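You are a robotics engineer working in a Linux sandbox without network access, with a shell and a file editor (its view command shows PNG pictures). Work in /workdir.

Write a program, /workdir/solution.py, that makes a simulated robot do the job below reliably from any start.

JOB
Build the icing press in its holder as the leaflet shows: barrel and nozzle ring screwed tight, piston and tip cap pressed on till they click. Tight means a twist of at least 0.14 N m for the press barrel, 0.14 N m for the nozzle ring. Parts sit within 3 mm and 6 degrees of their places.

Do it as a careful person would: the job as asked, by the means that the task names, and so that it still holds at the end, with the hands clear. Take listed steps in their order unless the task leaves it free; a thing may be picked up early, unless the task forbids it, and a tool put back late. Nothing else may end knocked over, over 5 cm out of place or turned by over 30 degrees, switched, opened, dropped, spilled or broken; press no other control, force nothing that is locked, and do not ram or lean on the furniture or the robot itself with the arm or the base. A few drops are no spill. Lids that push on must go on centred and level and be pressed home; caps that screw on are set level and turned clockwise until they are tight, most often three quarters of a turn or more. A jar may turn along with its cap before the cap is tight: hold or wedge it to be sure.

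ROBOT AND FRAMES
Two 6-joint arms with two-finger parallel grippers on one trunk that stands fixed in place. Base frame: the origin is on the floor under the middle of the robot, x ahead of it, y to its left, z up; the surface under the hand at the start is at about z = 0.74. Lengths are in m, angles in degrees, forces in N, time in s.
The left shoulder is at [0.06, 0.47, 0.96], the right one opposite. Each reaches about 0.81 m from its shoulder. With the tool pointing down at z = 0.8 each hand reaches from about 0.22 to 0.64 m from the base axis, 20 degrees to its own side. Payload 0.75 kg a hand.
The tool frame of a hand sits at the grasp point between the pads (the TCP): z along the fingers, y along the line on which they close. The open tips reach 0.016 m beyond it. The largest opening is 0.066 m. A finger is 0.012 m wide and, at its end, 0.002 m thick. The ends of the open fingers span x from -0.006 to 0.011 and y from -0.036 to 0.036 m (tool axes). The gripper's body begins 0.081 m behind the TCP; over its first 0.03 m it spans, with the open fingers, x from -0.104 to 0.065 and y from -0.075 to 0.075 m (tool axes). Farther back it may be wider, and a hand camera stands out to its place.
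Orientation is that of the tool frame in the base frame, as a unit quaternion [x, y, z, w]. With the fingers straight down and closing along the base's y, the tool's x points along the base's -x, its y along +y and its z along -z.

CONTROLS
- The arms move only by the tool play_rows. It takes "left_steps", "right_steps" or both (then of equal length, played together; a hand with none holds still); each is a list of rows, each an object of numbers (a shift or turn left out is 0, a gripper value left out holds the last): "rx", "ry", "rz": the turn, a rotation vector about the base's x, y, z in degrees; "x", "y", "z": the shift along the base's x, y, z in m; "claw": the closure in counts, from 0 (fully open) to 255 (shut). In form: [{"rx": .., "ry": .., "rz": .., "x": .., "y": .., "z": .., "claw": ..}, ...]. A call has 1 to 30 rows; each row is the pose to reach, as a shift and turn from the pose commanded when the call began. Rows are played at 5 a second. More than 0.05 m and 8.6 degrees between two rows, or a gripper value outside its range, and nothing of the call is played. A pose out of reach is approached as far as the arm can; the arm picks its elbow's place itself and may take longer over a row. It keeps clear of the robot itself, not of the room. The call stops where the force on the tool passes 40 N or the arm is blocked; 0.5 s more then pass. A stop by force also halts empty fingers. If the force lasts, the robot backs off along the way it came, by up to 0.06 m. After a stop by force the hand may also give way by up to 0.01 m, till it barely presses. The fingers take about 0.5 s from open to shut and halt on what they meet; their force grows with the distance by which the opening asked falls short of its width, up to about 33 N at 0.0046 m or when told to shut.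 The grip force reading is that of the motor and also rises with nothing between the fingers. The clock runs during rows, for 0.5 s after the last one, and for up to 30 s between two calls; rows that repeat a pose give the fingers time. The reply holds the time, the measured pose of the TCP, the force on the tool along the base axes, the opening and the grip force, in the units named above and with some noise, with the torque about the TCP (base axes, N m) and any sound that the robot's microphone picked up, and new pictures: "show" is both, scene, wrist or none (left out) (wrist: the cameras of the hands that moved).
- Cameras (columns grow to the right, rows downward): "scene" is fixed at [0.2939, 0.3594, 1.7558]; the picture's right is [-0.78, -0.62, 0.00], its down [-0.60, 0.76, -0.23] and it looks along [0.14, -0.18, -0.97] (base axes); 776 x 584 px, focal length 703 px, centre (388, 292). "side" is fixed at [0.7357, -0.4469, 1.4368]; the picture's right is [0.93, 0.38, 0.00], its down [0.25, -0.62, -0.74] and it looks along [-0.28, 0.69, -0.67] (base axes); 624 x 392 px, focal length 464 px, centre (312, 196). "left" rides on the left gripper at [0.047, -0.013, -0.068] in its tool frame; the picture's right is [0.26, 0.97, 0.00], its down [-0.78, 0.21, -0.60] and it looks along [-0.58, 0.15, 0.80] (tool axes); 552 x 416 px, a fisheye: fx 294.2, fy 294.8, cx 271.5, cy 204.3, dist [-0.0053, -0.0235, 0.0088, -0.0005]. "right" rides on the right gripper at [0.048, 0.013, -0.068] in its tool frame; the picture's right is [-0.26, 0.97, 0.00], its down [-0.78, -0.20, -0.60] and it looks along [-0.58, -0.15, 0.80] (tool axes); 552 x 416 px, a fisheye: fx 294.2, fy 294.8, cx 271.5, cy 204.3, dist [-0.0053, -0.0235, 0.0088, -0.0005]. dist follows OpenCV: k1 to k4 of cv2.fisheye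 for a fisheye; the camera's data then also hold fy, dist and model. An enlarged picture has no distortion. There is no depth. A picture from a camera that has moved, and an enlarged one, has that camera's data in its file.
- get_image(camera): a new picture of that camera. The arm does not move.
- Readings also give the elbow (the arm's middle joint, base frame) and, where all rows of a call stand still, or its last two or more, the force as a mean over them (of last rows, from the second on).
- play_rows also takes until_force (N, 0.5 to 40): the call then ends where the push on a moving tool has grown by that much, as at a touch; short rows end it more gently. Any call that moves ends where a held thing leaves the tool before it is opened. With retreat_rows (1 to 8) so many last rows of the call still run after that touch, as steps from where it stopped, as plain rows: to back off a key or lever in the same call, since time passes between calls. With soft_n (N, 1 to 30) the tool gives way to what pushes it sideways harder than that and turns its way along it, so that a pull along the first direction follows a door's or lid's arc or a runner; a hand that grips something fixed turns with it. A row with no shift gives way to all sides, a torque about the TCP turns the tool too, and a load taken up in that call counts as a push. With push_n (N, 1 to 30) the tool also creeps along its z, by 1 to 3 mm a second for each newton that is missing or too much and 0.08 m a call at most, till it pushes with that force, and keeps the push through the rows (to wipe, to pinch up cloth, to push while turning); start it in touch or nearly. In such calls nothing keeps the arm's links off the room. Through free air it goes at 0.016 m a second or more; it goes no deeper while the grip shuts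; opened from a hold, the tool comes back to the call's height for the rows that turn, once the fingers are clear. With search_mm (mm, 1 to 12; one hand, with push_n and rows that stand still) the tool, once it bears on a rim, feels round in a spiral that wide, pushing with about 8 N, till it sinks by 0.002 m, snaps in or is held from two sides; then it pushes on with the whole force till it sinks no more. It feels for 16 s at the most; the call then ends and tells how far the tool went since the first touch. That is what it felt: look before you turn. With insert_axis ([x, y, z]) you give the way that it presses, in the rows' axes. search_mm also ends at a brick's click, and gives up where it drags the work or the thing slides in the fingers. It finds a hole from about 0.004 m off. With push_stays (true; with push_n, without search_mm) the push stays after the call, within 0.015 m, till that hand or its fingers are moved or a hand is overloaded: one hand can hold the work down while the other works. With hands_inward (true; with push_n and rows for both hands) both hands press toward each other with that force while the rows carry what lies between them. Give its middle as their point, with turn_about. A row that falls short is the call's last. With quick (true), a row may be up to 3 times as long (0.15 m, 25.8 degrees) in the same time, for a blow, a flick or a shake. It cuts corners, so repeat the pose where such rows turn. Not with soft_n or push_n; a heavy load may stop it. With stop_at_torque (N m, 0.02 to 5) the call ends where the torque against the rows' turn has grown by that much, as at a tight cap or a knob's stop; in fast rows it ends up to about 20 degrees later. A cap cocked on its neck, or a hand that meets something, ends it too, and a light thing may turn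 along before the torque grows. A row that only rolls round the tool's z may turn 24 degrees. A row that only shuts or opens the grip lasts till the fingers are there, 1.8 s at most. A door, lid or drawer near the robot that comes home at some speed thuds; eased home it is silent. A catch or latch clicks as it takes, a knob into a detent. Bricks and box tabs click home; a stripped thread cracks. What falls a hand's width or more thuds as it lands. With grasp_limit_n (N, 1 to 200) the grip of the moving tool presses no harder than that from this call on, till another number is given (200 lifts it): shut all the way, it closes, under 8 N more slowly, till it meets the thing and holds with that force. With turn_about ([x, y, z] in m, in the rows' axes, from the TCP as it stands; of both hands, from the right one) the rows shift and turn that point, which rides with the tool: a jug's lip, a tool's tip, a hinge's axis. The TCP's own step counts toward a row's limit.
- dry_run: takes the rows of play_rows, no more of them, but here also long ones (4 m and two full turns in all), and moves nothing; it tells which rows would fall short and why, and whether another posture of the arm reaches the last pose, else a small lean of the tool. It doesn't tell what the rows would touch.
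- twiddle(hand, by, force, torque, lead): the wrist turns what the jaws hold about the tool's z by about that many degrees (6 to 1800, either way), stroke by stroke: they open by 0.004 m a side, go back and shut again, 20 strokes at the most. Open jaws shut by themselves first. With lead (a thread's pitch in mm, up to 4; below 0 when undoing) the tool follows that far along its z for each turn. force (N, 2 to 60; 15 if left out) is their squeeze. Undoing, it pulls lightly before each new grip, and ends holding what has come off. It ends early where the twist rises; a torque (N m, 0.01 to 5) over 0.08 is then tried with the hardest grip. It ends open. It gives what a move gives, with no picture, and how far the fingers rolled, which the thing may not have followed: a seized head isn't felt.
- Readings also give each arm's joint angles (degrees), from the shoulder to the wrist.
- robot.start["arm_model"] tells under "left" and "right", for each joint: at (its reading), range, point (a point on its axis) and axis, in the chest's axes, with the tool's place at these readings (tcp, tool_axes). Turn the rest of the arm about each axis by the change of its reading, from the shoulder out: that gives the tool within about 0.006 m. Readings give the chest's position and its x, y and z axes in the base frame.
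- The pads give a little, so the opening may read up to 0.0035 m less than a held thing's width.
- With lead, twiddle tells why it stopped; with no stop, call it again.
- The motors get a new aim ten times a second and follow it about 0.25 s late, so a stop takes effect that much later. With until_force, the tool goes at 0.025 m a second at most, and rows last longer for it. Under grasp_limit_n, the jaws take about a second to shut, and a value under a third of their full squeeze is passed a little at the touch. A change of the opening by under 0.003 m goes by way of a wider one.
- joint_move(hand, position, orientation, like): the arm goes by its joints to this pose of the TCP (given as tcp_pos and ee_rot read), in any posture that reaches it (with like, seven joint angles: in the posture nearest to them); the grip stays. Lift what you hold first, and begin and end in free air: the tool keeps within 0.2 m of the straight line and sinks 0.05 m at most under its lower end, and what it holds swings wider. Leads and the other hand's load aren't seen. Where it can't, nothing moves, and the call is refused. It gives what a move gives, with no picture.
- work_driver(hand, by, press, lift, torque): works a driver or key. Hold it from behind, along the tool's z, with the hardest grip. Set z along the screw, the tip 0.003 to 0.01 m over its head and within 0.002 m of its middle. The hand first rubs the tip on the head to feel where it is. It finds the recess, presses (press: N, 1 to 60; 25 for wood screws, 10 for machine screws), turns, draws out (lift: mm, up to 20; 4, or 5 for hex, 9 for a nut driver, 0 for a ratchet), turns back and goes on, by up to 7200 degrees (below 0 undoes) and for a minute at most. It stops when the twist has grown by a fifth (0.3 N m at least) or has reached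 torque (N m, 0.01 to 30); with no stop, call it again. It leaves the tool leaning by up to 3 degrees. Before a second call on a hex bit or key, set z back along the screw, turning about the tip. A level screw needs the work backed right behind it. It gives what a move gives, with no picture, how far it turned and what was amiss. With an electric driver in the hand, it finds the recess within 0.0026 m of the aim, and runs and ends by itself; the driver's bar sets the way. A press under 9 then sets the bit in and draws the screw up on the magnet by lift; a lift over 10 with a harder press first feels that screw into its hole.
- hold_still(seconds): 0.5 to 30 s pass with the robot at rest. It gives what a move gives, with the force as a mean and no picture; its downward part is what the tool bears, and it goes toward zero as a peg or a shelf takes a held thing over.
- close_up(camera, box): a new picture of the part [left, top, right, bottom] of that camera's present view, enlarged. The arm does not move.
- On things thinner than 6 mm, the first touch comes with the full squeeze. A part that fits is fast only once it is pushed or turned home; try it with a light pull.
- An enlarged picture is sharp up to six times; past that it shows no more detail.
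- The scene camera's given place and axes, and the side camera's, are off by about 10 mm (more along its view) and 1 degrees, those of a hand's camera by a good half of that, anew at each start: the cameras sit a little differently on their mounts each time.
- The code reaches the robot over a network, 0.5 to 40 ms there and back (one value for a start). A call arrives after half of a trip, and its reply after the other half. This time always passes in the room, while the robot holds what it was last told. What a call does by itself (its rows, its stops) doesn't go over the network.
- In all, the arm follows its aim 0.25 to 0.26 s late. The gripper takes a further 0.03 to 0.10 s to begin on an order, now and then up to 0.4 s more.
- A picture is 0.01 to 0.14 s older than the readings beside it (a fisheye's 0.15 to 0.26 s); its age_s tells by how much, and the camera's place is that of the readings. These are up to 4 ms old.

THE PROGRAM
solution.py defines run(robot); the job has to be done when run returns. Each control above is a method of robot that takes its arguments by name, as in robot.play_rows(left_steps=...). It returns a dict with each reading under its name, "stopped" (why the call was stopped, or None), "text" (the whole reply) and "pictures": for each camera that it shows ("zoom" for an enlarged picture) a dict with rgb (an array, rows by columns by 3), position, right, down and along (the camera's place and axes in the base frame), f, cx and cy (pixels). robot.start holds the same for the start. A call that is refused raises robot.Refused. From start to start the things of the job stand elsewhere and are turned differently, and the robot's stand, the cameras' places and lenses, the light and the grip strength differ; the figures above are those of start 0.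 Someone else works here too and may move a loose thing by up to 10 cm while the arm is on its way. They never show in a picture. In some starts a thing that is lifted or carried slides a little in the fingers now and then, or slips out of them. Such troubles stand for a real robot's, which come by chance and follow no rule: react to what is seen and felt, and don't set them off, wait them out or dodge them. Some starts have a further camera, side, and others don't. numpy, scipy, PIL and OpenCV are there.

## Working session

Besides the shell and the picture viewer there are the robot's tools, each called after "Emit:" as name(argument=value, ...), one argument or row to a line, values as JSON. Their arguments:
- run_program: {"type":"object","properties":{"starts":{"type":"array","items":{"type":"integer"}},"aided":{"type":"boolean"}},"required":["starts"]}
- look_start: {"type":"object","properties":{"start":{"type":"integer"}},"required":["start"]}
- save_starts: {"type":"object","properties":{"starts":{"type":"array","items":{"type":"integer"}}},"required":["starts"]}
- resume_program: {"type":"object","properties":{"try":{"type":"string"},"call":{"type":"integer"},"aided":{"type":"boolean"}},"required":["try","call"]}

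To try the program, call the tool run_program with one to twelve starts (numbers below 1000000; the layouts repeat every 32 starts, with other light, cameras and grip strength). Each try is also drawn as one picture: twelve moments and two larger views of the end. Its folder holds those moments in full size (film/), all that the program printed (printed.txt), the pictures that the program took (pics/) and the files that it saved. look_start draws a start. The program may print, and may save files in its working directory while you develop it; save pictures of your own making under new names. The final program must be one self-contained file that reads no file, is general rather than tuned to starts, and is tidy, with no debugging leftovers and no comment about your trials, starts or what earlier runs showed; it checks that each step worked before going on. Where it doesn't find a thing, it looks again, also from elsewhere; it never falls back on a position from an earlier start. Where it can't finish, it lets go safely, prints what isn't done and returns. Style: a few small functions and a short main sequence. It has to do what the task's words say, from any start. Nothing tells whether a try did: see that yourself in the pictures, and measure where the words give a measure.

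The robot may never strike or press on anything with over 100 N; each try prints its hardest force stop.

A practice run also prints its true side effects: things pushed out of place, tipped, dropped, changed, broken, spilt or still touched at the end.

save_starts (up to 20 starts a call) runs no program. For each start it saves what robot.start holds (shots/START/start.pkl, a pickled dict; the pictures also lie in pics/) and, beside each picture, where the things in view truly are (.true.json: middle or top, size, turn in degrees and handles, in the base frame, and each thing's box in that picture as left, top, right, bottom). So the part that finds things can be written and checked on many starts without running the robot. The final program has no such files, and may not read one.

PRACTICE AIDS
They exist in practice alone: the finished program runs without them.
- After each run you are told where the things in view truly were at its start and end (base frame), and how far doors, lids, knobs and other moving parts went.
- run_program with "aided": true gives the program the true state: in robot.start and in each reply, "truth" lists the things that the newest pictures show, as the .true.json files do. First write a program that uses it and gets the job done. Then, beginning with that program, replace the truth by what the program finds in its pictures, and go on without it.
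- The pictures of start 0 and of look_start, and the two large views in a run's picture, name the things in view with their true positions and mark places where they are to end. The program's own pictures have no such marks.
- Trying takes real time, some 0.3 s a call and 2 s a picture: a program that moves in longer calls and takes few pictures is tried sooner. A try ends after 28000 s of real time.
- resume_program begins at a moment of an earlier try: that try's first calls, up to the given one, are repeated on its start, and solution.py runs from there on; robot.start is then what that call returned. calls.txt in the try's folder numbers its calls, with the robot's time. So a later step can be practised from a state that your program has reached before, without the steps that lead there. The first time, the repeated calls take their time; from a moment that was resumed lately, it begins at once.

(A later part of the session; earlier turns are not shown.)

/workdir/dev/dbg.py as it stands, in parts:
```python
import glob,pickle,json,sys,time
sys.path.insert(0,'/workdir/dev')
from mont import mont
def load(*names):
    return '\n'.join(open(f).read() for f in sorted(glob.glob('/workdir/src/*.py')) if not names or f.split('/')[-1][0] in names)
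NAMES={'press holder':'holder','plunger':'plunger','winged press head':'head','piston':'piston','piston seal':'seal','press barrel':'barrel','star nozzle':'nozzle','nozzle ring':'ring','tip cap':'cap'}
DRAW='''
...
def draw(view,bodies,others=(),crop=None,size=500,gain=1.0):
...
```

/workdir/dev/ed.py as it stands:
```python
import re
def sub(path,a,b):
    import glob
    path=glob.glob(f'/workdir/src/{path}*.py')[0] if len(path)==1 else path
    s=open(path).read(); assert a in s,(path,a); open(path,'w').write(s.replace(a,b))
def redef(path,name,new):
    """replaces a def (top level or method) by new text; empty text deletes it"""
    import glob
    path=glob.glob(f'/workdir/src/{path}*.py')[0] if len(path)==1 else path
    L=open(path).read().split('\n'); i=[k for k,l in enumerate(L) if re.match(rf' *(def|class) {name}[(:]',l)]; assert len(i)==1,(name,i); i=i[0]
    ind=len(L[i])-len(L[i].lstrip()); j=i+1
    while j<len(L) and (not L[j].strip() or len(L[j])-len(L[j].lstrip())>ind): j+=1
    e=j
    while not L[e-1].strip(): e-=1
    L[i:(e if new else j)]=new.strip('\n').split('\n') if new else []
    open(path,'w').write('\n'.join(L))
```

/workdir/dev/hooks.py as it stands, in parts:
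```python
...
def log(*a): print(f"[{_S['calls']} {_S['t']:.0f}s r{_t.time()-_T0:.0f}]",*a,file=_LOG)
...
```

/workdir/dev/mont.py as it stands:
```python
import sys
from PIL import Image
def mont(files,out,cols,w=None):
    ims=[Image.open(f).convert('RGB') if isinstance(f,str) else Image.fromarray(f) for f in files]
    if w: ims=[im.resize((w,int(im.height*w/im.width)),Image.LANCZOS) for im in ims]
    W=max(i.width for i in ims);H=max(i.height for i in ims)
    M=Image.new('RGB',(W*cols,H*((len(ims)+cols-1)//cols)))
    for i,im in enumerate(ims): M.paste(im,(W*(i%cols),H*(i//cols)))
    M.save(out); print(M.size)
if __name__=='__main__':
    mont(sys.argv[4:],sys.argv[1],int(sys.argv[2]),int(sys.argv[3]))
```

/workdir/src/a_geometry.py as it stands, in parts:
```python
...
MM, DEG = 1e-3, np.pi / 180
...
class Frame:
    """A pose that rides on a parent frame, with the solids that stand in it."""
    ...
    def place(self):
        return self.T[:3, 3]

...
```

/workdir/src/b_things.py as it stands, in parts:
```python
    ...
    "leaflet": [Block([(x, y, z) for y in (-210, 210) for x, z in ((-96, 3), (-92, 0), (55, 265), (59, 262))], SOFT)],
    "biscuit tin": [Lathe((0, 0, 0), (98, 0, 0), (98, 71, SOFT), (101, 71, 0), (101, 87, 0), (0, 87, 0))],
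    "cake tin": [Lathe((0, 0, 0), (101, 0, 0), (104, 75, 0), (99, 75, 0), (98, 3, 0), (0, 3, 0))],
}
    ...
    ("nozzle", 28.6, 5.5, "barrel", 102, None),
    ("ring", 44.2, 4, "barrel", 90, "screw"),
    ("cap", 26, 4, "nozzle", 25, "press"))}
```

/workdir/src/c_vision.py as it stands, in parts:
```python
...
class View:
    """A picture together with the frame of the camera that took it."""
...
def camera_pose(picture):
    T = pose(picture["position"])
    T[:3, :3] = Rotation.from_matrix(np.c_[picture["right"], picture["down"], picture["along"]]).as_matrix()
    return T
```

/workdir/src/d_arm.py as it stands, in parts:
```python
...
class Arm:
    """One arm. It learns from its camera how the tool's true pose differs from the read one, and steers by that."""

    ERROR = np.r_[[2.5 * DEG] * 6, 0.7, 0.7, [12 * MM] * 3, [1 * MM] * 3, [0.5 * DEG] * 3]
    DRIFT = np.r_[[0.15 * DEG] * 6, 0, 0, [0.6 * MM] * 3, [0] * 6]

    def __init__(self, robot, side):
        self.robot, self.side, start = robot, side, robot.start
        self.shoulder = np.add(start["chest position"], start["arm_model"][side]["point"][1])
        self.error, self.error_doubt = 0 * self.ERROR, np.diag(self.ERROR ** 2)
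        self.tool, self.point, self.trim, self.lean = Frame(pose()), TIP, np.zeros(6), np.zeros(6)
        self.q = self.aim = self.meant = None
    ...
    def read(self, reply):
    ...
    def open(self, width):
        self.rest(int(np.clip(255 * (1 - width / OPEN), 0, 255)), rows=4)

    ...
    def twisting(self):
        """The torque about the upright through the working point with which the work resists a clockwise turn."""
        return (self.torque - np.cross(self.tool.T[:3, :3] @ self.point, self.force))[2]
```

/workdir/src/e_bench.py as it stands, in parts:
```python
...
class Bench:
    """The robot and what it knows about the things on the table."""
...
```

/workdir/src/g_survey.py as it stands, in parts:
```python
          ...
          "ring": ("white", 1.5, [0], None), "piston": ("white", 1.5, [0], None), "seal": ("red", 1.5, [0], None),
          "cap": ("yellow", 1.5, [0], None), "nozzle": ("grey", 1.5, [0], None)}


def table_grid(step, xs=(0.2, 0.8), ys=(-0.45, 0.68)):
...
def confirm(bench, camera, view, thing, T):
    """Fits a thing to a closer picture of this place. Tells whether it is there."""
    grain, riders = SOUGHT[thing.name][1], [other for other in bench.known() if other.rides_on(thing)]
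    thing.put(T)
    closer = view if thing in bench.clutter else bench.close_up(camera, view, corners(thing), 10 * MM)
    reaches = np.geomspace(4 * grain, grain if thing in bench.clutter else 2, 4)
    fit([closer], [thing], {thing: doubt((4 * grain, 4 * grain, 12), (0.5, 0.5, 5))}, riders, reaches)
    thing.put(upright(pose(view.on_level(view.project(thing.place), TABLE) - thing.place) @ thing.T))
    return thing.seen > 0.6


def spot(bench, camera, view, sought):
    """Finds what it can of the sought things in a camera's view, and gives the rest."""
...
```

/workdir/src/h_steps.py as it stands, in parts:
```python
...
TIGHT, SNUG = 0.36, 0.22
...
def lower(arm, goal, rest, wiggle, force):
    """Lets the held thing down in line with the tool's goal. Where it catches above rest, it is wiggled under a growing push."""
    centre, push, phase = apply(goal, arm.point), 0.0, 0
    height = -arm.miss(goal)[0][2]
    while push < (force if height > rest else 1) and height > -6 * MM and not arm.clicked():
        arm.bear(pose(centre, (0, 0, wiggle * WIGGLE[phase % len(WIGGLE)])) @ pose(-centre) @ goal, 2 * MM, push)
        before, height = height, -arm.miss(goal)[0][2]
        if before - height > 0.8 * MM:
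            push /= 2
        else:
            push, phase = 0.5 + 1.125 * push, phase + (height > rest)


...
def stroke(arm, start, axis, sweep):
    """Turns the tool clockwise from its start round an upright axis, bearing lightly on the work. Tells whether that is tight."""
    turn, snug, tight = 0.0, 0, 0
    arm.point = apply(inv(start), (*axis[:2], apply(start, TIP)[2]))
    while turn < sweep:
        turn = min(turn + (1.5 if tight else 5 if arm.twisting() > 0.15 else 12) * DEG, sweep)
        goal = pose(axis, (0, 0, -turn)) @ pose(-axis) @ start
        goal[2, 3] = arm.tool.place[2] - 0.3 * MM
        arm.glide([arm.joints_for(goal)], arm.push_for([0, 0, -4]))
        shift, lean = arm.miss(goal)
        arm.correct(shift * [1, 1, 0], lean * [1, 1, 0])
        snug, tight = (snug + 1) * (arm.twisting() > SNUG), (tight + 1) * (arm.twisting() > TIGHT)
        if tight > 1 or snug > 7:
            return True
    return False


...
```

```bash
cd /workdir; python - <<'E'
import numpy as np
d=np.loadtxt('runs/027_start14/plays.txt')
np.set_printoptions(precision=2,suppress=True,linewidth=200)
for r in d:
    if 1440<r[0]<1488 and r[0]%2 or 1590<r[0]<1616 or 1674<r[0]<1694: print(int(r[0]),f'q5 {r[13]:.0f} F',r[14:17].round(0),'w',r[20],'p',(r[22:25]-[375,181,740]).round(1),f'tw {r[25]:.2f}')
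E
ls runs/027_start14/film | tail -4; python dev/mont.py view/a.png 1 920 runs/027_start14/dbg/13.jpg runs/027_start14/dbg/20.jpg
```

```text
1441 q5 -0 F [ 1. -2.  1.] w 42.9 p [  6.1  -5.9 229.3] tw 0.04
1443 q5 -1 F [-3.  3. -0.] w 42.9 p [  5.9  -7.8 229.9] tw -0.01
1445 q5 -1 F [ 1. -0. -2.] w 42.9 p [  5.4  -6.5 229.6] tw -0.06
1447 q5 -1 F [-3.  2. -2.] w 42.9 p [  5.4  -7.8 231.4] tw -0.06
1449 q5 -1 F [ 1.  0. -0.] w 42.9 p [  3.8  -6.5 229.1] tw 0.06
1451 q5 9 F [ 2. -3.  0.] w 42.9 p [  5.3  -7.8 225.9] tw 0.04
1453 q5 10 F [ 3. -2.  1.] w 42.9 p [  4.5  -7.1 222. ] tw 0.04
1455 q5 10 F [ 2. -2.  0.] w 42.9 p [  4.3  -8.1 218.9] tw 0.05
1457 q5 10 F [0. 0. 0.] w 42.9 p [  4.3  -7.9 217.8] tw -0.03
1459 q5 20 F [ 3. -2.  0.] w 42.9 p [  2.3  -9.6 214.1] tw 0.04
1461 q5 10 F [-2.  2.  0.] w 42.9 p [  4.2  -8.9 212.5] tw -0.05
1463 q5 10 F [ 3. -3. -0.] w 42.9 p [  4.5  -9.1 210.1] tw -0.03
1465 q5 10 F [-0. -0.  1.] w 42.9 p [  4.5  -7.9 207.6] tw -0.01
1467 q5 -1 F [-1.  1.  0.] w 42.9 p [  6.2  -6.8 206.4] tw -0.02
1469 q5 -12 F [ 0. -1.  2.] w 42.9 p [  6.8  -4.7 203.7] tw -0.03
1471 q5 -22 F [-0. -0.  1.] w 42.9 p [  7.2  -4.2 198.6] tw -0.05
1473 q5 -22 F [-1.  0.  1.] w 42.9 p [  7.3  -4.6 196.1] tw -0.05
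1475 q5 -22 F [ 1. -0.  0.] w 42.9 p [  7.4  -4.3 193.9] tw -0.01
1477 q5 -22 F [ 1. -1.  2.] w 42.9 p [  7.6  -3.8 191.5] tw -0.01
1479 q5 -12 F [-2.  3.  2.] w 42.9 p [  8.7  -4.  190.6] tw 0.06
1481 q5 9 F [ 3. -3.  2.] w 42.9 p [  5.9  -7.6 190.2] tw 0.04
1483 q5 9 F [-2.  2.  1.] w 42.9 p [  3.   -8.5 187.4] tw -0.07
1485 q5 -1 F [-1.  1.  4.] w 42.9 p [  4.9  -9.4 186.9] tw -0.08
1487 q5 -11 F [ 1. -1.  2.] w 42.9 p [  4.7  -5.  181.4] tw -0.04
1592 q5 54 F [-0.  1.  1.] w 60.4 p [  4.7  -1.4 177.1] tw -0.01
1593 q5 52 F [ 2. -2. -1.] w 60.4 p [  1.   -2.9 175.3] tw -0.04
1594 q5 -49 F [ 1. -0. -1.] w 60.4 p [  4.8   3.9 177.3] tw -0.03
1595 q5 -49 F [-1.  2.  0.] w 60.4 p [  5.4   1.7 178.2] tw 0.05
1596 q5 -151 F [ 3. -2. -1.] w 60.4 p [ -1.9   5.  176.5] tw -0.04
1597 q5 -151 F [ 2. -1. -0.] w 60.4 p [ -2.    5.1 176.5] tw -0.01
1598 q5 -151 F [ 1. -1. -1.] w 60.4 p [ -0.7   3.9 177.2] tw -0.01
1599 q5 -151 F [ 2. -3. -0.] w 60.4 p [ -1.2   4.9 178.3] tw 0.00
1600 q5 -151 F [ 0. -0.  0.] w 41.4 p [ -1.1   5.2 178.4] tw -0.01
1601 q5 -139 F [-2.  0. -0.] w 41.4 p [ -0.3   5.9 178.4] tw 0.08
1602 q5 -127 F [-3.  3.  4.] w 41.4 p [  0.9   5.4 178.3] tw 0.08
1603 q5 -115 F [-2.  2.  4.] w 41.4 p [  1.9   5.4 178.1] tw 0.03
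1604 q5 -103 F [-3.  3.  6.] w 41.4 p [  3.    5.  178.1] tw 0.07
1605 q5 -91 F [-2.  3.  5.] w 41.4 p [  3.6   4.  178.1] tw 0.07
1606 q5 -79 F [-4.  4.  5.] w 41.4 p [  4.4   3.1 177.8] tw 0.07
1607 q5 -67 F [-2.  2.  7.] w 41.4 p [  4.7   2.1 177.4] tw 0.04
1608 q5 -55 F [ 0. -1. 12.] w 41.4 p [  4.6   1.3 177.5] tw 0.10
1609 q5 -44 F [ 2. -2.  9.] w 41.4 p [  4.    0.7 177.4] tw 0.19
1610 q5 -38 F [ 1. -0.  5.] w 41.4 p [  3.7   0.5 177.4] tw 0.23
1611 q5 -34 F [-1.  2.  3.] w 41.4 p [  4.   -0.4 177.5] tw 0.28
1612 q5 -29 F [1. 1. 5.] w 41.4 p [  4.   -0.7 177.4] tw 0.60
1613 q5 -28 F [ 3. -4.  7.] w 41.4 p [  4.2  -0.5 177.3] tw 0.78
1614 q5 -28 F [ 2. -2.  1.] w 41.4 p [  3.9  -0.5 177.3] tw 0.12
1615 q5 -28 F [ 1. -2. -0.] w 60.4 p [  3.5   0.1 176.7] tw -0.07
1675 q5 26 F [-0. -0.  1.] w 25.1 p [ -0.1  -1.4 225.6] tw 0.02
1676 q5 26 F [ 1. -0.  1.] w 25.1 p [  0.1  -1.6 225.3] tw 0.01
1677 q5 38 F [ 2. -1.  0.] w 25.1 p [ -0.4  -0.5 222.9] tw 0.03
1678 q5 38 F [-0.  1.  0.] w 25.1 p [ -0.3  -0.9 222. ] tw 0.04
1679 q5 38 F [ 0. -1.  1.] w 25.1 p [  0.5  -1.  220.3] tw -0.00
1680 q5 38 F [1. 0. 1.] w 25.1 p [  0.5  -1.7 219.4] tw 0.05
1681 q5 39 F [ 1. -1.  1.] w 25.1 p [ -0.1  -0.4 217.3] tw 0.03
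1682 q5 39 F [-0.  0.  1.] w 25.1 p [  0.6  -0.  215.7] tw -0.01
1683 q5 39 F [ 0. -0.  0.] w 25.1 p [  0.9  -0.  214.7] tw 0.01
1684 q5 39 F [0. 1. 0.] w 25.1 p [  0.5   0.1 213.2] tw 0.00
1685 q5 39 F [0. 1. 3.] w 25.1 p [  0.6  -0.1 212.2] tw -0.03
1686 q5 39 F [2. 0. 8.] w 25.1 p [  0.8  -0.3 211.9] tw -0.04
1687 q5 26 F [ 2. -1.  6.] w 25.1 p [  0.4  -0.6 211.9] tw -0.03
1688 q5 15 F [-2.  1.  6.] w 25.1 p [  0.3  -0.4 212. ] tw -0.07
1689 q5 2 F [1. 1. 7.] w 25.1 p [  0.7  -0.4 212. ] tw -0.06
1690 q5 -9 F [-0.  0.  8.] w 25.1 p [  1.6  -0.3 211.9] tw -0.06
1691 q5 2 F [ 1. -0. 10.] w 25.1 p [  1.8  -0.9 212. ] tw 0.03
1692 q5 14 F [ 2.  0. 11.] w 25.1 p [  0.7  -0.1 211.3] tw 0.04
1693 q5 14 F [ 2. -1.  3.] w 25.1 p [  0.5  -0.2 211.4] tw -0.02
08_1318s.png
09_1387s.png
10_1538s.png
11_1575s.png
(920, 920)
```

View /workdir/view/a.png

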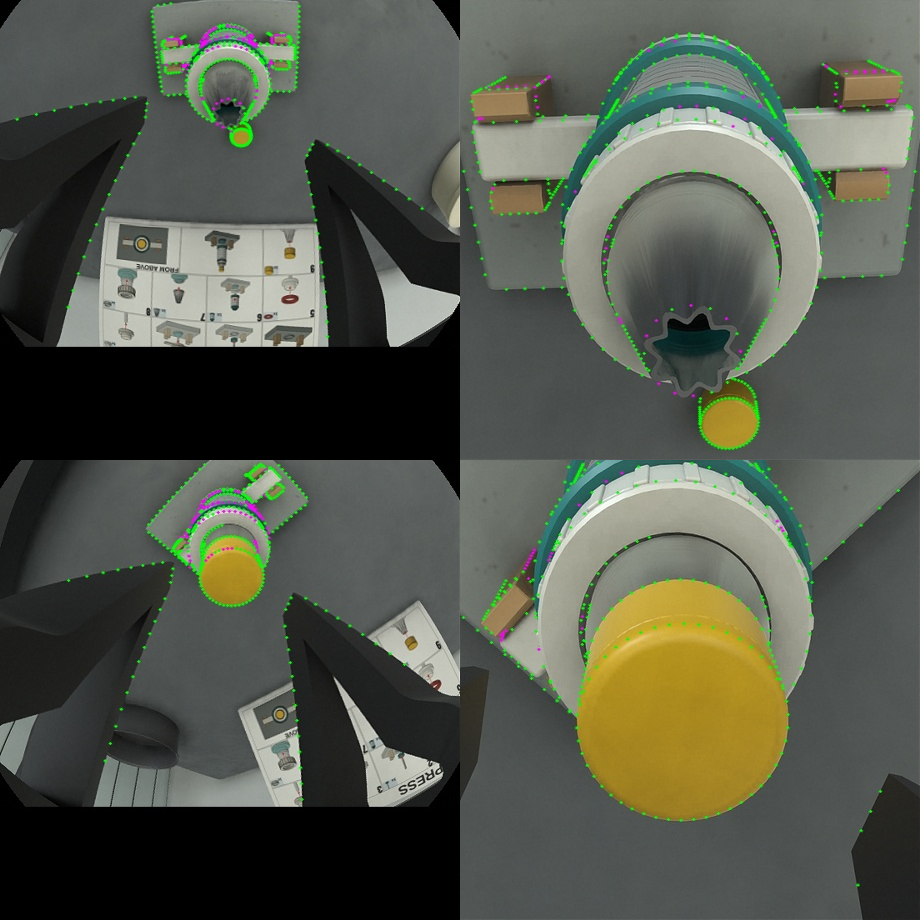

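```bash
cd /workdir
cat > /tmp/e1.py <<'E'
import sys; sys.path.insert(0,'/workdir/dev')
from ed import *
sub('b','"barrel", 90, "screw"','"barrel", 91, "screw"')
sub('h',"(1.5 if tight else 5 if arm.twisting() > 0.15 else 12)","(1 if tight else 3.5 if arm.twisting() > 0.15 else 12)")
sub('h',"if tight > 1 or snug > 7:","if tight > 1 or snug > 11 or arm.twisting() > 1.5 * TIGHT:")
sub('h',"goal, 2 * MM, push)","goal, (2 if push > 0.4 else 3) * MM, push)")
sub('h',"before - height > 0.8 * MM","before - height > 0.7 * MM")
E
python /tmp/e1.py; cat dev/s2.py dev/s3.py
```

```text
from dbg import *
exec(load('a','b','c','d','e','f'));exec(DRAW)
NAMES['press leaflet']='leaflet'
class R: pass
ims=[]
for s in map(int,sys.argv[1:]):
    t0=time.time();d=pickle.load(open(f'shots/{s}/start.pkl','rb'));p=d['pictures']['scene'];v=View(p,Frame(camera_pose(p)));R.start=d;b=Bench(R)
    th={NAMES.get(t['name'],t['name']):t for f in glob.glob(f'shots/{s}/pics/*.true.json') for t in json.load(open(f))['things']}
    vis={NAMES.get(t['name'],t['name']) for t in json.load(open(f'shots/{s}/pics/000_scene.true.json'))['things'] if 'box' in t}
    M=tints(v);free=np.ones_like(M['any']);o=[];B=[]
    for a in b.arms:
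        u,f,T=links(a.shoulder,a.q);w=apply(f,(0,0,FORE))
        for pts in ((a.shoulder-[0,0,.2],a.shoulder),(a.shoulder,f[:3,3]),(f[:3,3],w),(w,T[:3,3])): blot(free,v,np.array(pts),.04)
    for n in SOUGHT:
        t=Frame(pose(),None,(SOLIDS|CLUTTER)[n],n);c=candidates(v,t,M[SOUGHT[n][0]]*free)
        k=[i for i,(_,T) in enumerate(c) if n not in th or norm(T[:2,3]-th[n]['centre'][:2])<.05]
        if k and (n in vis or n in CLUTTER): t.put(c[k[0]][1]);blot(free,v,corners(t),6*MM);B.append(t)
        if n in vis or n in CLUTTER: o.append(f"{n[:3]}{'' if k[:1]==[0] else '!'+str(k[:1])} "+'/'.join(f'{x[0]*100:.0f}' for x in c[:2]))
    print(s,f'{time.time()-t0:.0f}s',*o);ims.append(draw(v,B,size=520)[:392])
mont(ims[:6],'view/a.png',3)
from dbg import *
exec(load('a','b','c','d','e','f'));exec(DRAW)
for s in (1,5,17,22,2,4,9,28,10,15):
    d=pickle.load(open(f'shots/{s}/start.pkl','rb'));p=d['pictures']['scene'];v=View(p,Frame(camera_pose(p)));M=tints(v);o=[]
    for top,H in ((90,265),(60,265),(45,265),(30,265),(10,265)):
        t=Frame(pose(),None,[Block([(x, y, z) for y in (-210, 210) for x, z in ((-96, 3), (-92, 0), (top, H), (top+4, H-3))], SOFT)],'leaflet');sc,T=candidates(v,t,M['white'])[0];t.put(T)
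        fit([v],[t],{t:doubt((20,20,15),(1,1,4))},(),(25,15,10));o.append(f'{sc:.2f}/{t.seen:.2f} z{(t.place[2]-TABLE)/MM:.0f} x{t.place[0]:.3f}')
    print(s,*o,sep='  ')
```

```bash
cd /workdir; cat > dev/s4.py <<'E'
from dbg import *
exec(load());exec(DRAW)
class R: pass
ims=[]
for s in map(int,sys.argv[1:]):
    t0=time.time();d=pickle.load(open(f'shots/{s}/start.pkl','rb'));p=d['pictures']['scene'];v=View(p,Frame(camera_pose(p)));R.start=d;b=Bench(R)
    th={t['name'].replace('press ',''):t for f in glob.glob(f'shots/{s}/pics/*.true.json') for t in json.load(open(f))['things']}
    missed=spot(b,'scene',v,b.clutter)
    print(s,*[f"{c.name[:3]}{'!' if c in missed else ''} {c.seen:.2f}/{c.in_sight} {norm(c.place[:2]-th[c.name]['centre'][:2])*1e3 if c.name in th else -1:.0f}" for c in b.clutter],set(th)-{'holder','plunger','winged head','piston','piston seal','barrel','star nozzle','nozzle ring','tip cap','lid','leaflet','cake tin','biscuit tin'} or '')
    if len(ims)<4: ims.append(draw(v,[c for c in b.clutter if c not in missed],crop=[b.clutter[2]],size=400,gain=1.8))
mont(ims[:4],'view/a.png',4)
E
python dev/s4.py $(seq 0 31) | paste - - 
```

```text
0 lea 0.93/112 -1 bis 0.71/65 -1 cak! 0.45/135 649 	1 lea 0.93/114 -1 bis 0.81/116 -1 cak! 0.28/204 -1 
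2 lea 0.94/134 -1 bis 0.81/120 -1 cak! 0.50/204 -1 	3 lea 0.73/78 -1 bis 0.79/140 -1 cak! 0.47/203 649 
4 lea 0.94/134 -1 bis 0.82/124 -1 cak 0.77/80 -1 	5 lea 0.93/102 -1 bis 0.81/114 -1 cak! 0.42/204 649 
6 lea 0.93/109 -1 bis 0.73/65 -1 cak! 0.25/191 -1 	7 lea 0.93/110 -1 bis 0.76/99 -1 cak! 0.45/160 -1 
8 lea 0.93/100 -1 bis! 0.00/0 -1 cak 0.69/204 -1 	9 lea 0.94/134 -1 bis 0.83/138 -1 cak! 0.40/204 702 
10 lea 0.91/80 -1 bis 0.84/120 -1 cak! 0.51/203 -1 	11 lea 0.92/87 -1 bis! 0.00/0 -1 cak 0.66/202 10 
12 lea 0.91/79 -1 bis! 0.00/0 -1 cak! 0.42/204 -1 	13 lea 0.92/98 -1 bis 0.86/130 -1 cak! 0.26/204 702 
14 lea 0.91/79 -1 bis! 0.00/0 917 cak! 0.44/171 649 	15 lea 0.94/134 -1 bis 0.73/130 -1 cak! 0.14/204 674 
16 lea 0.94/134 -1 bis! 0.00/0 -1 cak 0.64/166 -1 	17 lea 0.93/107 -1 bis 0.80/101 -1 cak 0.61/143 -1 
18 lea 0.94/134 -1 bis 0.78/71 -1 cak! 0.28/203 649 	19 lea 0.92/88 -1 bis 0.81/136 -1 cak! 0.36/204 765 
20 lea 0.94/134 -1 bis! 0.58/144 -1 cak! 0.49/204 -1 	21 lea 0.92/91 -1 bis 0.73/80 -1 cak 0.75/173 -1 
22 lea 0.94/121 8 bis 0.84/132 -1 cak! 0.55/52 -1 	23 lea 0.93/102 23 bis! 0.00/0 -1 cak 0.68/204 -1 
24 lea 0.94/133 -1 bis 0.74/53 -1 cak! 0.29/203 702 	25 lea 0.92/95 -1 bis 0.73/127 -1 cak! 0.14/159 -1 
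26 lea 0.94/134 14 bis 0.83/136 -1 cak! 0.00/0 -1 	27 lea 0.90/75 -1 bis! 0.00/0 -1 cak! 0.23/204 -1 
28 lea 0.94/134 -1 bis 0.83/78 -1 cak 0.71/168 -1 	29 lea 0.92/91 -1 bis 0.80/107 -1 cak 0.74/204 19 
30 lea 0.94/134 16 bis 0.73/36 -1 cak! 0.58/138 -1 	31 lea 0.93/104 -1 bis 0.78/92 -1 cak! 0.13/200 -1 
(1600, 400)	
```

View /workdir/view/a.png

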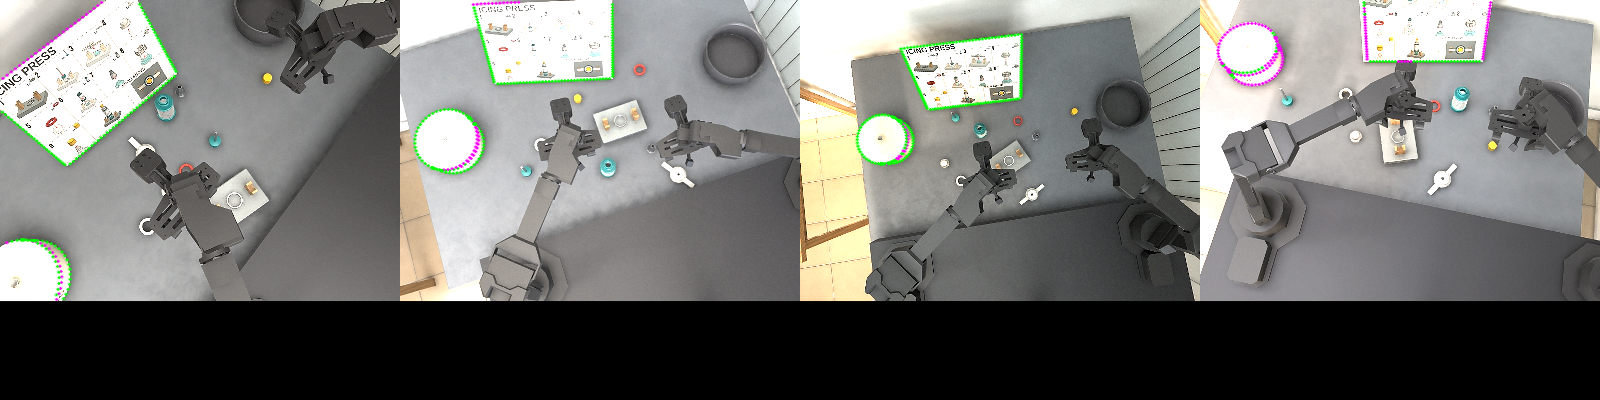

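```bash
cd /workdir; cat > dev/s5.py <<'E'
from dbg import *
exec(load());exec(DRAW)
class R: pass
ims=[];_c=confirm
def confirm(b,c,v,t,T):
    r=_c(b,c,v,t,T)
    if t.name!='leaflet':
        o.append(f"{t.name[0]}{t.seen:.2f}({t.place[0]*100:.0f},{t.place[1]*100:.0f})")
        if t.name[0]=='c' and s in (1,2,13,20) and sum(x[0]=='c' for x in o)==1: ims.append(draw(v,[t],crop=[t],size=400,gain=2.2))
    return r
for s in map(int,sys.argv[1:]):
    d=pickle.load(open(f'shots/{s}/start.pkl','rb'));p=d['pictures']['scene'];v=View(p,Frame(camera_pose(p)));R.start=d;b=Bench(R);o=[]
    spot(b,'scene',v,b.clutter);print(s,*o)
mont(ims[:4],'view/a.png',4)
E
python dev/s5.py $(seq 0 31) | paste - - ; grep -h -A12 '"cake tin"' shots/11/pics/*.true.json | tr -d ' \n' | cut -c1-300;  cat shots/*/pics/*.true.json | python -c "
import sys,re,collections
s=re.sub(r'\s','',sys.stdin.read());print(collections.Counter(re.findall(r'name\":\"(caketin|biscuittin|pressleaflet)\".*?centre\":(\[.*?\])',s)))"
```

```text
0 b0.71(57,72) c0.38(56,-33) c0.45(55,-29)	1 b0.81(57,61) c0.46(56,-41) c0.28(59,-45)
2 b0.81(56,52) c0.53(55,-51) c0.16(53,-47) c0.50(55,-51)	3 b0.79(64,75) c0.47(61,-31)
4 b0.82(58,50) c0.77(59,-53)	5 b0.81(59,72) c0.41(58,-31) c0.42(58,-31)
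6 b0.34(65,62) b0.73(62,60) c0.47(61,-41) c0.48(63,-46) c0.25(44,-38)	7 b0.76(57,53) c0.45(56,-49)
8 c0.69(63,-41)	9 b0.83(55,63) c0.47(58,-41) c0.46(58,-41) c0.31(56,-25) c0.40(57,-41)
10 b0.84(57,51) c0.50(57,-51) c0.14(54,-47) c0.51(57,-51)	11 c0.66(57,-50)
12 c0.42(57,-33)	13 b0.86(59,63) c0.52(58,-40) c0.28(61,-42) c0.43(46,-56) c0.26(61,-32)
14 c0.46(58,-29) c0.44(57,-29)	15 b0.73(56,64) c0.41(56,-37) c0.14(53,-34)
16 c0.64(56,-51)	17 b0.80(56,65) c0.61(55,-38)
18 b0.78(59,71) c0.47(58,-30) c0.27(56,-30) c0.38(55,-25) c0.28(53,-27)	19 b0.81(58,50) c0.36(56,-51)
20 b0.57(60,67) b0.58(60,67) c0.49(59,-35)	21 b0.73(60,59) c0.75(58,-44)
22 b0.84(57,66) c0.55(58,-35)	23 c0.68(58,-40)
24 b0.74(57,61) c0.41(54,-40) c0.35(52,-39) c0.29(58,-40)	25 b0.73(58,68) c0.45(57,-34) c0.14(57,-32)
26 b0.83(58,52)	27 c0.48(63,-40) c0.23(66,-44)
28 b0.83(58,73) c0.71(56,-28)	29 b0.80(59,63) c0.74(58,-40)
30 b0.73(57,60) c0.43(56,-45) c0.19(53,-38) c0.58(55,-41)	31 b0.78(58,57) c0.49(56,-44) c0.48(60,-58) c0.13(53,-41)
(1600, 400)	
{"time_s":0.0,"things":[{"name":"pressholder","centre":[0.424,0.136,0.774],"size":[0.16,0.11,0.068],"yaw":-104.0,"tilt":0,"foot_top_z":[0.74,0.808],"box":[220,106,354,212]},{"name":"plunger","centre":[0.611,0.106,0.789],"size":[0.034,0.034,0.098],"yaw":79.0,"tilt":0,"foot_top_z":[0.74,0.838],"box":[
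Counter({('caketin', '[0.57,-0.31,0.777]'): 20, ('caketin', '[0.57,-0.41,0.777]'): 16, ('caketin', '[0.57,-0.51,0.777]'): 8, ('biscuittin', '[0.58,0.71,0.782]'): 4, ('caketin', '[0.57,-0.36,0.777]'): 4, ('pressleaflet', '[0.758,0.108,0.873]'): 4, ('pressleaflet', '[0.781,0.134,0.873]'): 4, ('pressleaflet', '[0.769,0.068,0.873]'): 4, ('pressleaflet', '[0.733,0.127,0.873]'): 4})
```

View /workdir/view/a.png

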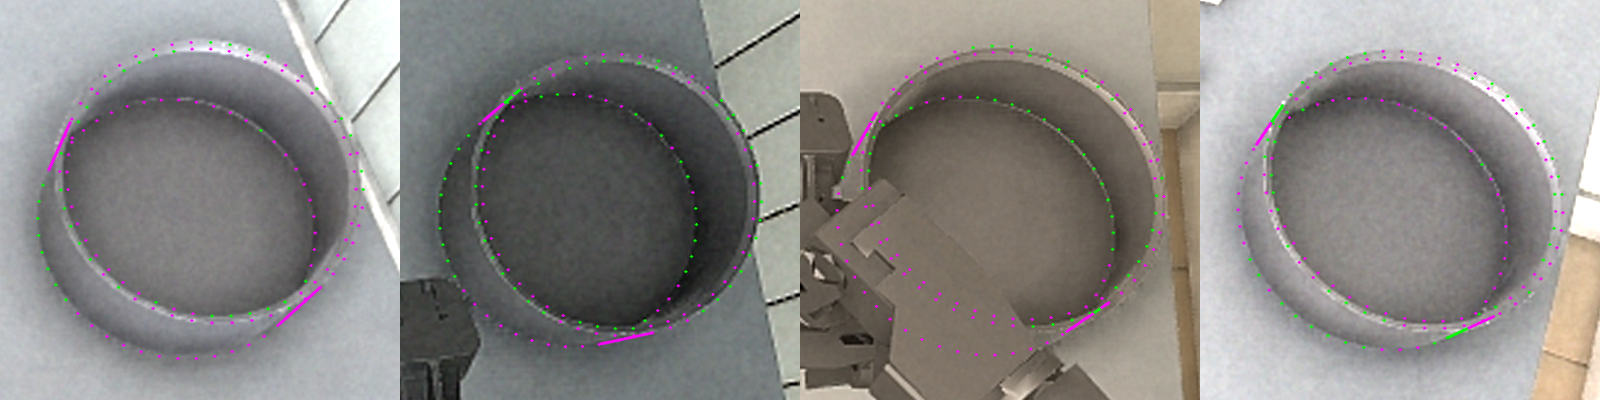

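```bash
cd /workdir; cat > /tmp/e1.py <<'E'
import sys; sys.path.insert(0,'/workdir/dev')
from ed import *
sub('g',"    return thing.seen > 0.6","    return thing.seen > FAINT.get(thing.name, 0.6)")
sub('g','''"nozzle": ("grey", 1.5, [0], None)}
''','''"nozzle": ("grey", 1.5, [0], None)}
FAINT = {"cake tin": 0.34, "biscuit tin": 0.5}
''')
sub('d',"0.7, 0.7, [12 * MM] * 3,","0.7, 0.7, [25 * MM] * 2, 12 * MM,")
E
python /tmp/e1.py; ./mk
```

```text
(no output)
```

Emit:
run_program(
  starts=[0,5,10,13,16,28],
  aided=true,
)

```text
start 0: the program ran to its end; ended at 961 s after 995 calls; force stops 0; side effects: none; picture: runs/028_start0/film.png
truly, at the start (base frame, m): press holder middle [0.291, 0.214, 0.774], turned 74.0 degrees; plunger middle [0.439, 0.113, 0.789], turned 136.0 degrees; winged press head middle [0.571, 0.264, 0.75], turned 176.0 degrees; piston seal middle [0.448, 0.231, 0.744], turned -143.0 degrees; star nozzle middle [0.615, 0.056, 0.76], turned 154.0 degrees; piston middle [0.451, 0.306, 0.75], turned -63.0 degrees; press barrel middle [0.605, 0.133, 0.793], turned -177.0 degrees; nozzle ring middle [0.431, 0.415, 0.749], turned -131.0 degrees; tip cap middle [0.438, -0.139, 0.75], turned 109.0 degrees; cake tin middle [0.57, -0.31, 0.777], turned -90.0 degrees
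truly, at the end (base frame, m): press holder middle [0.292, 0.214, 0.774], turned 74.0 degrees; plunger middle [0.292, 0.214, 0.813], turned 139.0 degrees; winged press head middle [0.292, 0.215, 0.806], turned 73.0 degrees; piston seal middle [0.292, 0.214, 0.866], turned -159.0 degrees; star nozzle middle [0.293, 0.215, 0.928], turned -82.0 degrees; piston middle [0.292, 0.214, 0.863], turned -46.0 degrees; press barrel middle [0.292, 0.215, 0.859], turned -102.0 degrees; nozzle ring middle [0.292, 0.215, 0.906], turned -178.0 degrees; tip cap middle [0.293, 0.215, 0.943], turned 175.0 degrees; lid middle [0.58, 0.71, 0.828], turned -90.0 degrees; biscuit tin middle [0.58, 0.71, 0.782], turned -90.0 degrees; cake tin middle [0.57, -0.31, 0.777], turned -90.0 degrees
plunger: fitted
head: fitted
piston: fitted
seal: fitted
barrel: fitted
nozzle: fitted
ring: fitted
cap: fitted

start 5: the program ran to its end; ended at 1143 s after 1082 calls; force stops 0; side effects: none; picture: runs/028_start5/film.png
truly, at the start (base frame, m): press holder middle [0.523, 0.215, 0.774], turned 140.0 degrees; plunger middle [0.367, 0.362, 0.789], turned -146.0 degrees; winged press head middle [0.45, -0.04, 0.75], turned -174.0 degrees; piston seal middle [0.557, 0.074, 0.744], turned 38.0 degrees; star nozzle middle [0.584, -0.077, 0.76], turned 129.0 degrees; piston middle [0.581, 0.351, 0.75], turned 167.0 degrees; press barrel middle [0.287, 0.193, 0.793], turned -58.0 degrees; nozzle ring middle [0.384, 0.514, 0.749], turned 41.0 degrees; tip cap middle [0.382, -0.138, 0.75], turned 164.0 degrees; cake tin middle [0.57, -0.31, 0.777], turned -90.0 degrees
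truly, at the end (base frame, m): press holder middle [0.523, 0.215, 0.774], turned 140.0 degrees; plunger middle [0.443, 0.142, 0.765], turned 56.0 degrees; winged press head middle [0.454, 0.135, 0.766], turned 57.0 degrees; piston seal middle [0.389, 0.177, 0.763], turned -122.0 degrees; star nozzle middle [0.348, 0.204, 0.761], turned -124.0 degrees; piston middle [0.4, 0.17, 0.764], turned 57.0 degrees; press barrel middle [0.41, 0.164, 0.765], turned 59.0 degrees; nozzle ring middle [0.366, 0.192, 0.764], turned 51.0 degrees; tip cap middle [0.382, -0.138, 0.75], turned 164.0 degrees; lid middle [0.58, 0.71, 0.828], turned -90.0 degrees
plunger: fitted
head: fitted
piston: fitted
seal: fitted
barrel: fitted
the nozzle is not where it should be; trying again
nozzle: fitted
the ring is not where it should be; trying again
not found: ring; not done: ring, cap

start 10: the program ran to its end; ended at 1566 s after 1355 calls; force stops 0; side effects: none; picture: runs/028_start10/film.png
truly, at the start (base frame, m): press holder middle [0.472, 0.002, 0.774], turned -92.0 degrees; plunger middle [0.329, -0.047, 0.789], turned 118.0 degrees; winged press head middle [0.303, 0.035, 0.75], turned 12.0 degrees; piston seal middle [0.515, -0.299, 0.744], turned 78.0 degrees; star nozzle middle [0.599, -0.039, 0.76], turned 162.0 degrees; piston middle [0.363, 0.194, 0.75], turned 96.0 degrees; press barrel middle [0.383, -0.14, 0.793], turned 101.0 degrees; nozzle ring middle [0.583, 0.108, 0.749], turned -11.0 degrees; tip cap middle [0.498, 0.135, 0.75], turned -9.0 degrees
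truly, at the end (base frame, m): press holder middle [0.471, 0.002, 0.774], turned -94.0 degrees; plunger middle [0.47, 0.002, 0.813], turned 174.0 degrees; winged press head middle [0.47, 0.002, 0.806], turned 86.0 degrees; piston seal middle [0.47, 0.002, 0.866], turned 148.0 degrees; star nozzle middle [0.47, 0.002, 0.928], turned 117.0 degrees; piston middle [0.47, 0.002, 0.863], turned -147.0 degrees; press barrel middle [0.47, 0.002, 0.859], turned -3.0 degrees; nozzle ring middle [0.47, 0.002, 0.906], turned 14.0 degrees; tip cap middle [0.47, 0.002, 0.943], turned 46.0 degrees; lid middle [0.58, 0.51, 0.828], turned -90.0 degrees; biscuit tin middle [0.58, 0.51, 0.782], turned -90.0 degrees; cake tin middle [0.57, -0.51, 0.777], turned -90.0 degrees
plunger: fitted
the head is not where it should be; trying again
head: fitted
piston: fitted
seal: fitted
barrel: fitted
nozzle: fitted
ring: fitted
cap: fitted

start 13: the program ran to its end; ended at 1373 s after 1232 calls; force stops 0; side effects: none; picture: runs/028_start13/film.png
truly, at the start (base frame, m): press holder middle [0.449, 0.062, 0.774], turned 5.0 degrees; plunger middle [0.567, 0.387, 0.789], turned 143.0 degrees; winged press head middle [0.425, -0.085, 0.75], turned -82.0 degrees; piston seal middle [0.597, -0.109, 0.744], turned -48.0 degrees; star nozzle middle [0.327, -0.169, 0.76], turned -98.0 degrees; piston middle [0.591, 0.039, 0.75], turned 172.0 degrees; press barrel middle [0.586, 0.183, 0.793], turned 99.0 degrees; nozzle ring middle [0.417, 0.194, 0.749], turned 56.0 degrees; tip cap middle [0.491, -0.103, 0.75], turned -106.0 degrees; cake tin middle [0.57, -0.41, 0.777], turned -90.0 degrees
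truly, at the end (base frame, m): press holder middle [0.449, 0.062, 0.774], turned 5.0 degrees; plunger middle [0.448, 0.062, 0.813], turned 91.0 degrees; winged press head middle [0.449, 0.062, 0.806], turned -175.0 degrees; piston seal middle [0.449, 0.062, 0.866], turned -85.0 degrees; star nozzle middle [0.449, 0.063, 0.928], turned -179.0 degrees; piston middle [0.448, 0.062, 0.863], turned -139.0 degrees; press barrel middle [0.449, 0.062, 0.859], turned 63.0 degrees; nozzle ring middle [0.449, 0.062, 0.906], turned 164.0 degrees; tip cap middle [0.449, 0.063, 0.943], turned -169.0 degrees; lid middle [0.58, 0.61, 0.828], turned -90.0 degrees; cake tin middle [0.57, -0.41, 0.777], turned -90.0 degrees; biscuit tin middle [0.58, 0.61, 0.782], turned -90.0 degrees
plunger: fitted
head: fitted
piston: fitted
seal: fitted
barrel: fitted
nozzle: fitted
ring: fitted
cap: fitted

start 16: the program ran to its end; ended at 1916 s after 1621 calls; force stops 0; side effects: none; picture: runs/028_start16/film.png
truly, at the start (base frame, m): press holder middle [0.559, 0.004, 0.774], turned -98.0 degrees; plunger middle [0.522, 0.16, 0.789], turned -171.0 degrees; winged press head middle [0.483, -0.3, 0.75], turned -53.0 degrees; piston seal middle [0.584, -0.249, 0.744], turned 164.0 degrees; star nozzle middle [0.402, 0.072, 0.76], turned -113.0 degrees; piston middle [0.474, 0.286, 0.75], turned 77.0 degrees; press barrel middle [0.313, 0.067, 0.793], turned 165.0 degrees; nozzle ring middle [0.401, -0.102, 0.749], turned 25.0 degrees; tip cap middle [0.483, -0.166, 0.75], turned -33.0 degrees
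truly, at the end (base frame, m): press holder middle [0.558, 0.005, 0.774], turned -100.0 degrees; plunger middle [0.558, 0.006, 0.813], turned -109.0 degrees; winged press head middle [0.558, 0.006, 0.806], turned 80.0 degrees; piston seal middle [0.558, 0.006, 0.866], turned 92.0 degrees; star nozzle middle [0.558, 0.007, 0.928], turned 141.0 degrees; piston middle [0.558, 0.006, 0.863], turned 168.0 degrees; press barrel middle [0.558, 0.006, 0.859], turned -117.0 degrees; nozzle ring middle [0.558, 0.006, 0.906], turned 54.0 degrees; tip cap middle [0.558, 0.007, 0.943], turned 53.0 degrees; lid middle [0.58, 0.51, 0.828], turned -90.0 degrees; cake tin middle [0.57, -0.51, 0.777], turned -90.0 degrees; biscuit tin middle [0.58, 0.51, 0.782], turned -90.0 degrees
plunger: fitted
head: fitted
the fingers have not got the piston; trying again
piston: fitted
seal: fitted
barrel: fitted
nozzle: fitted
ring: fitted
cap: fitted

start 28: the program ran to its end; ended at 895 s after 859 calls; force stops 2, the hardest at 49 N; side effects: none; picture: runs/028_start28/film.png
truly, at the start (base frame, m): press holder middle [0.521, 0.17, 0.774], turned -106.0 degrees; plunger middle [0.504, 0.432, 0.789], turned 81.0 degrees; winged press head middle [0.444, -0.052, 0.75], turned -102.0 degrees; piston seal middle [0.395, 0.261, 0.744], turned -149.0 degrees; star nozzle middle [0.422, 0.355, 0.76], turned -111.0 degrees; piston middle [0.366, 0.555, 0.75], turned -83.0 degrees; press barrel middle [0.327, 0.346, 0.793], turned 143.0 degrees; nozzle ring middle [0.529, 0.349, 0.749], turned 130.0 degrees; tip cap middle [0.33, 0.058, 0.75], turned -146.0 degrees
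truly, at the end (base frame, m): press holder middle [0.522, 0.169, 0.774], turned -106.0 degrees; plunger middle [0.358, 0.563, 0.789], turned -145.0 degrees; winged press head middle [0.359, 0.563, 0.769], turned 88.0 degrees; piston seal middle [0.395, 0.261, 0.744], turned -149.0 degrees; star nozzle middle [0.422, 0.355, 0.76], turned -111.0 degrees; piston middle [0.358, 0.563, 0.839], turned -146.0 degrees; press barrel middle [0.327, 0.346, 0.793], turned 143.0 degrees; nozzle ring middle [0.529, 0.349, 0.749], turned 130.0 degrees; tip cap middle [0.33, 0.058, 0.75], turned -146.0 degrees; lid middle [0.58, 0.71, 0.828], turned -90.0 degrees; biscuit tin middle [0.58, 0.71, 0.782], turned -90.0 degrees
plunger: fitted
head: fitted
the piston does not go home; trying again
the left arm stopped: stopped in row 1 (left hand): the force on the tool passed its limit at 47 N (the readings are from after the stop); the commanded pose is now the measured one; trying again
not found: piston; not done: piston, seal, barrel, nozzle, ring, cap
```

```bash
cd /workdir; cat > sm <<'E'
#!/bin/bash
# sm RUN: one-paragraph summary of each try
for d in /workdir/runs/$1*; do echo "== $(basename $d) $(grep -E 'CHECKPOINT|SETBACK|CRASH|Error|Refused|END|heard|stopped' $d/log.txt | sed -E "s/^\[([0-9]+) [0-9]+s r[0-9]+\] /\1:/; s/CHECKPOINT //; s/REPLY //; s/'heard': //; s/[{}']//g" | cut -c1-110 | head -${2:-24} | tr '\n' ' ') lowers=$(grep -c lowered $d/log.txt)"; done
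E
chmod +x sm; ./sm 028
```

```text
== 028_start0 109:plunger 276:head 325:snap 337:piston 390:seal 626:barrel 706:nozzle 911:ring 977:snap 989:cap 995:END  lowers=11
== 028_start10 116:plunger 129:SETBACK the head is not where it should be 250:head 310:snap 323:piston 401:seal 765:barrel 863:nozzle 1269:ring 1337:snap 1349:cap 1355:END  lowers=8
== 028_start13 105:plunger 228:head 297:snap 309:piston 383:seal 683:barrel 870:nozzle 1152:ring 1212:snap 1225:cap 1232:END  lowers=10
== 028_start16 130:plunger 215:head 239:SETBACK the fingers have not got the piston 319:snap 332:piston 397:seal 886:barrel 1000:nozzle 1527:ring 1599:snap 1614:cap 1621:END  lowers=10
== 028_start28 106:plunger 198:head 253:snap 761:SETBACK the piston does not go home 767:stopped: stopped in row 20 (left hand): the force on the tool passed its limit at 49 N (the readings are f 767:SETBACK the left arm stopped: stopped in row 20 (left hand): the force on the tool passed its limit at 49  789:stopped: stopped in row 1 (left hand): the force on the tool passed its limit at 47 N (the readings are fr 789:SETBACK the left arm stopped: stopped in row 1 (left hand): the force on the tool passed its limit at 47 N 855:SETBACK not found: piston 859:END  lowers=15
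== 028_start5 111:plunger 234:head 300:snap 313:piston 388:seal 643:barrel 730:SETBACK the nozzle is not where it should be 822:nozzle 1020:SETBACK the ring is not where it should be 1078:SETBACK not found: ring 1082:END  lowers=9
```

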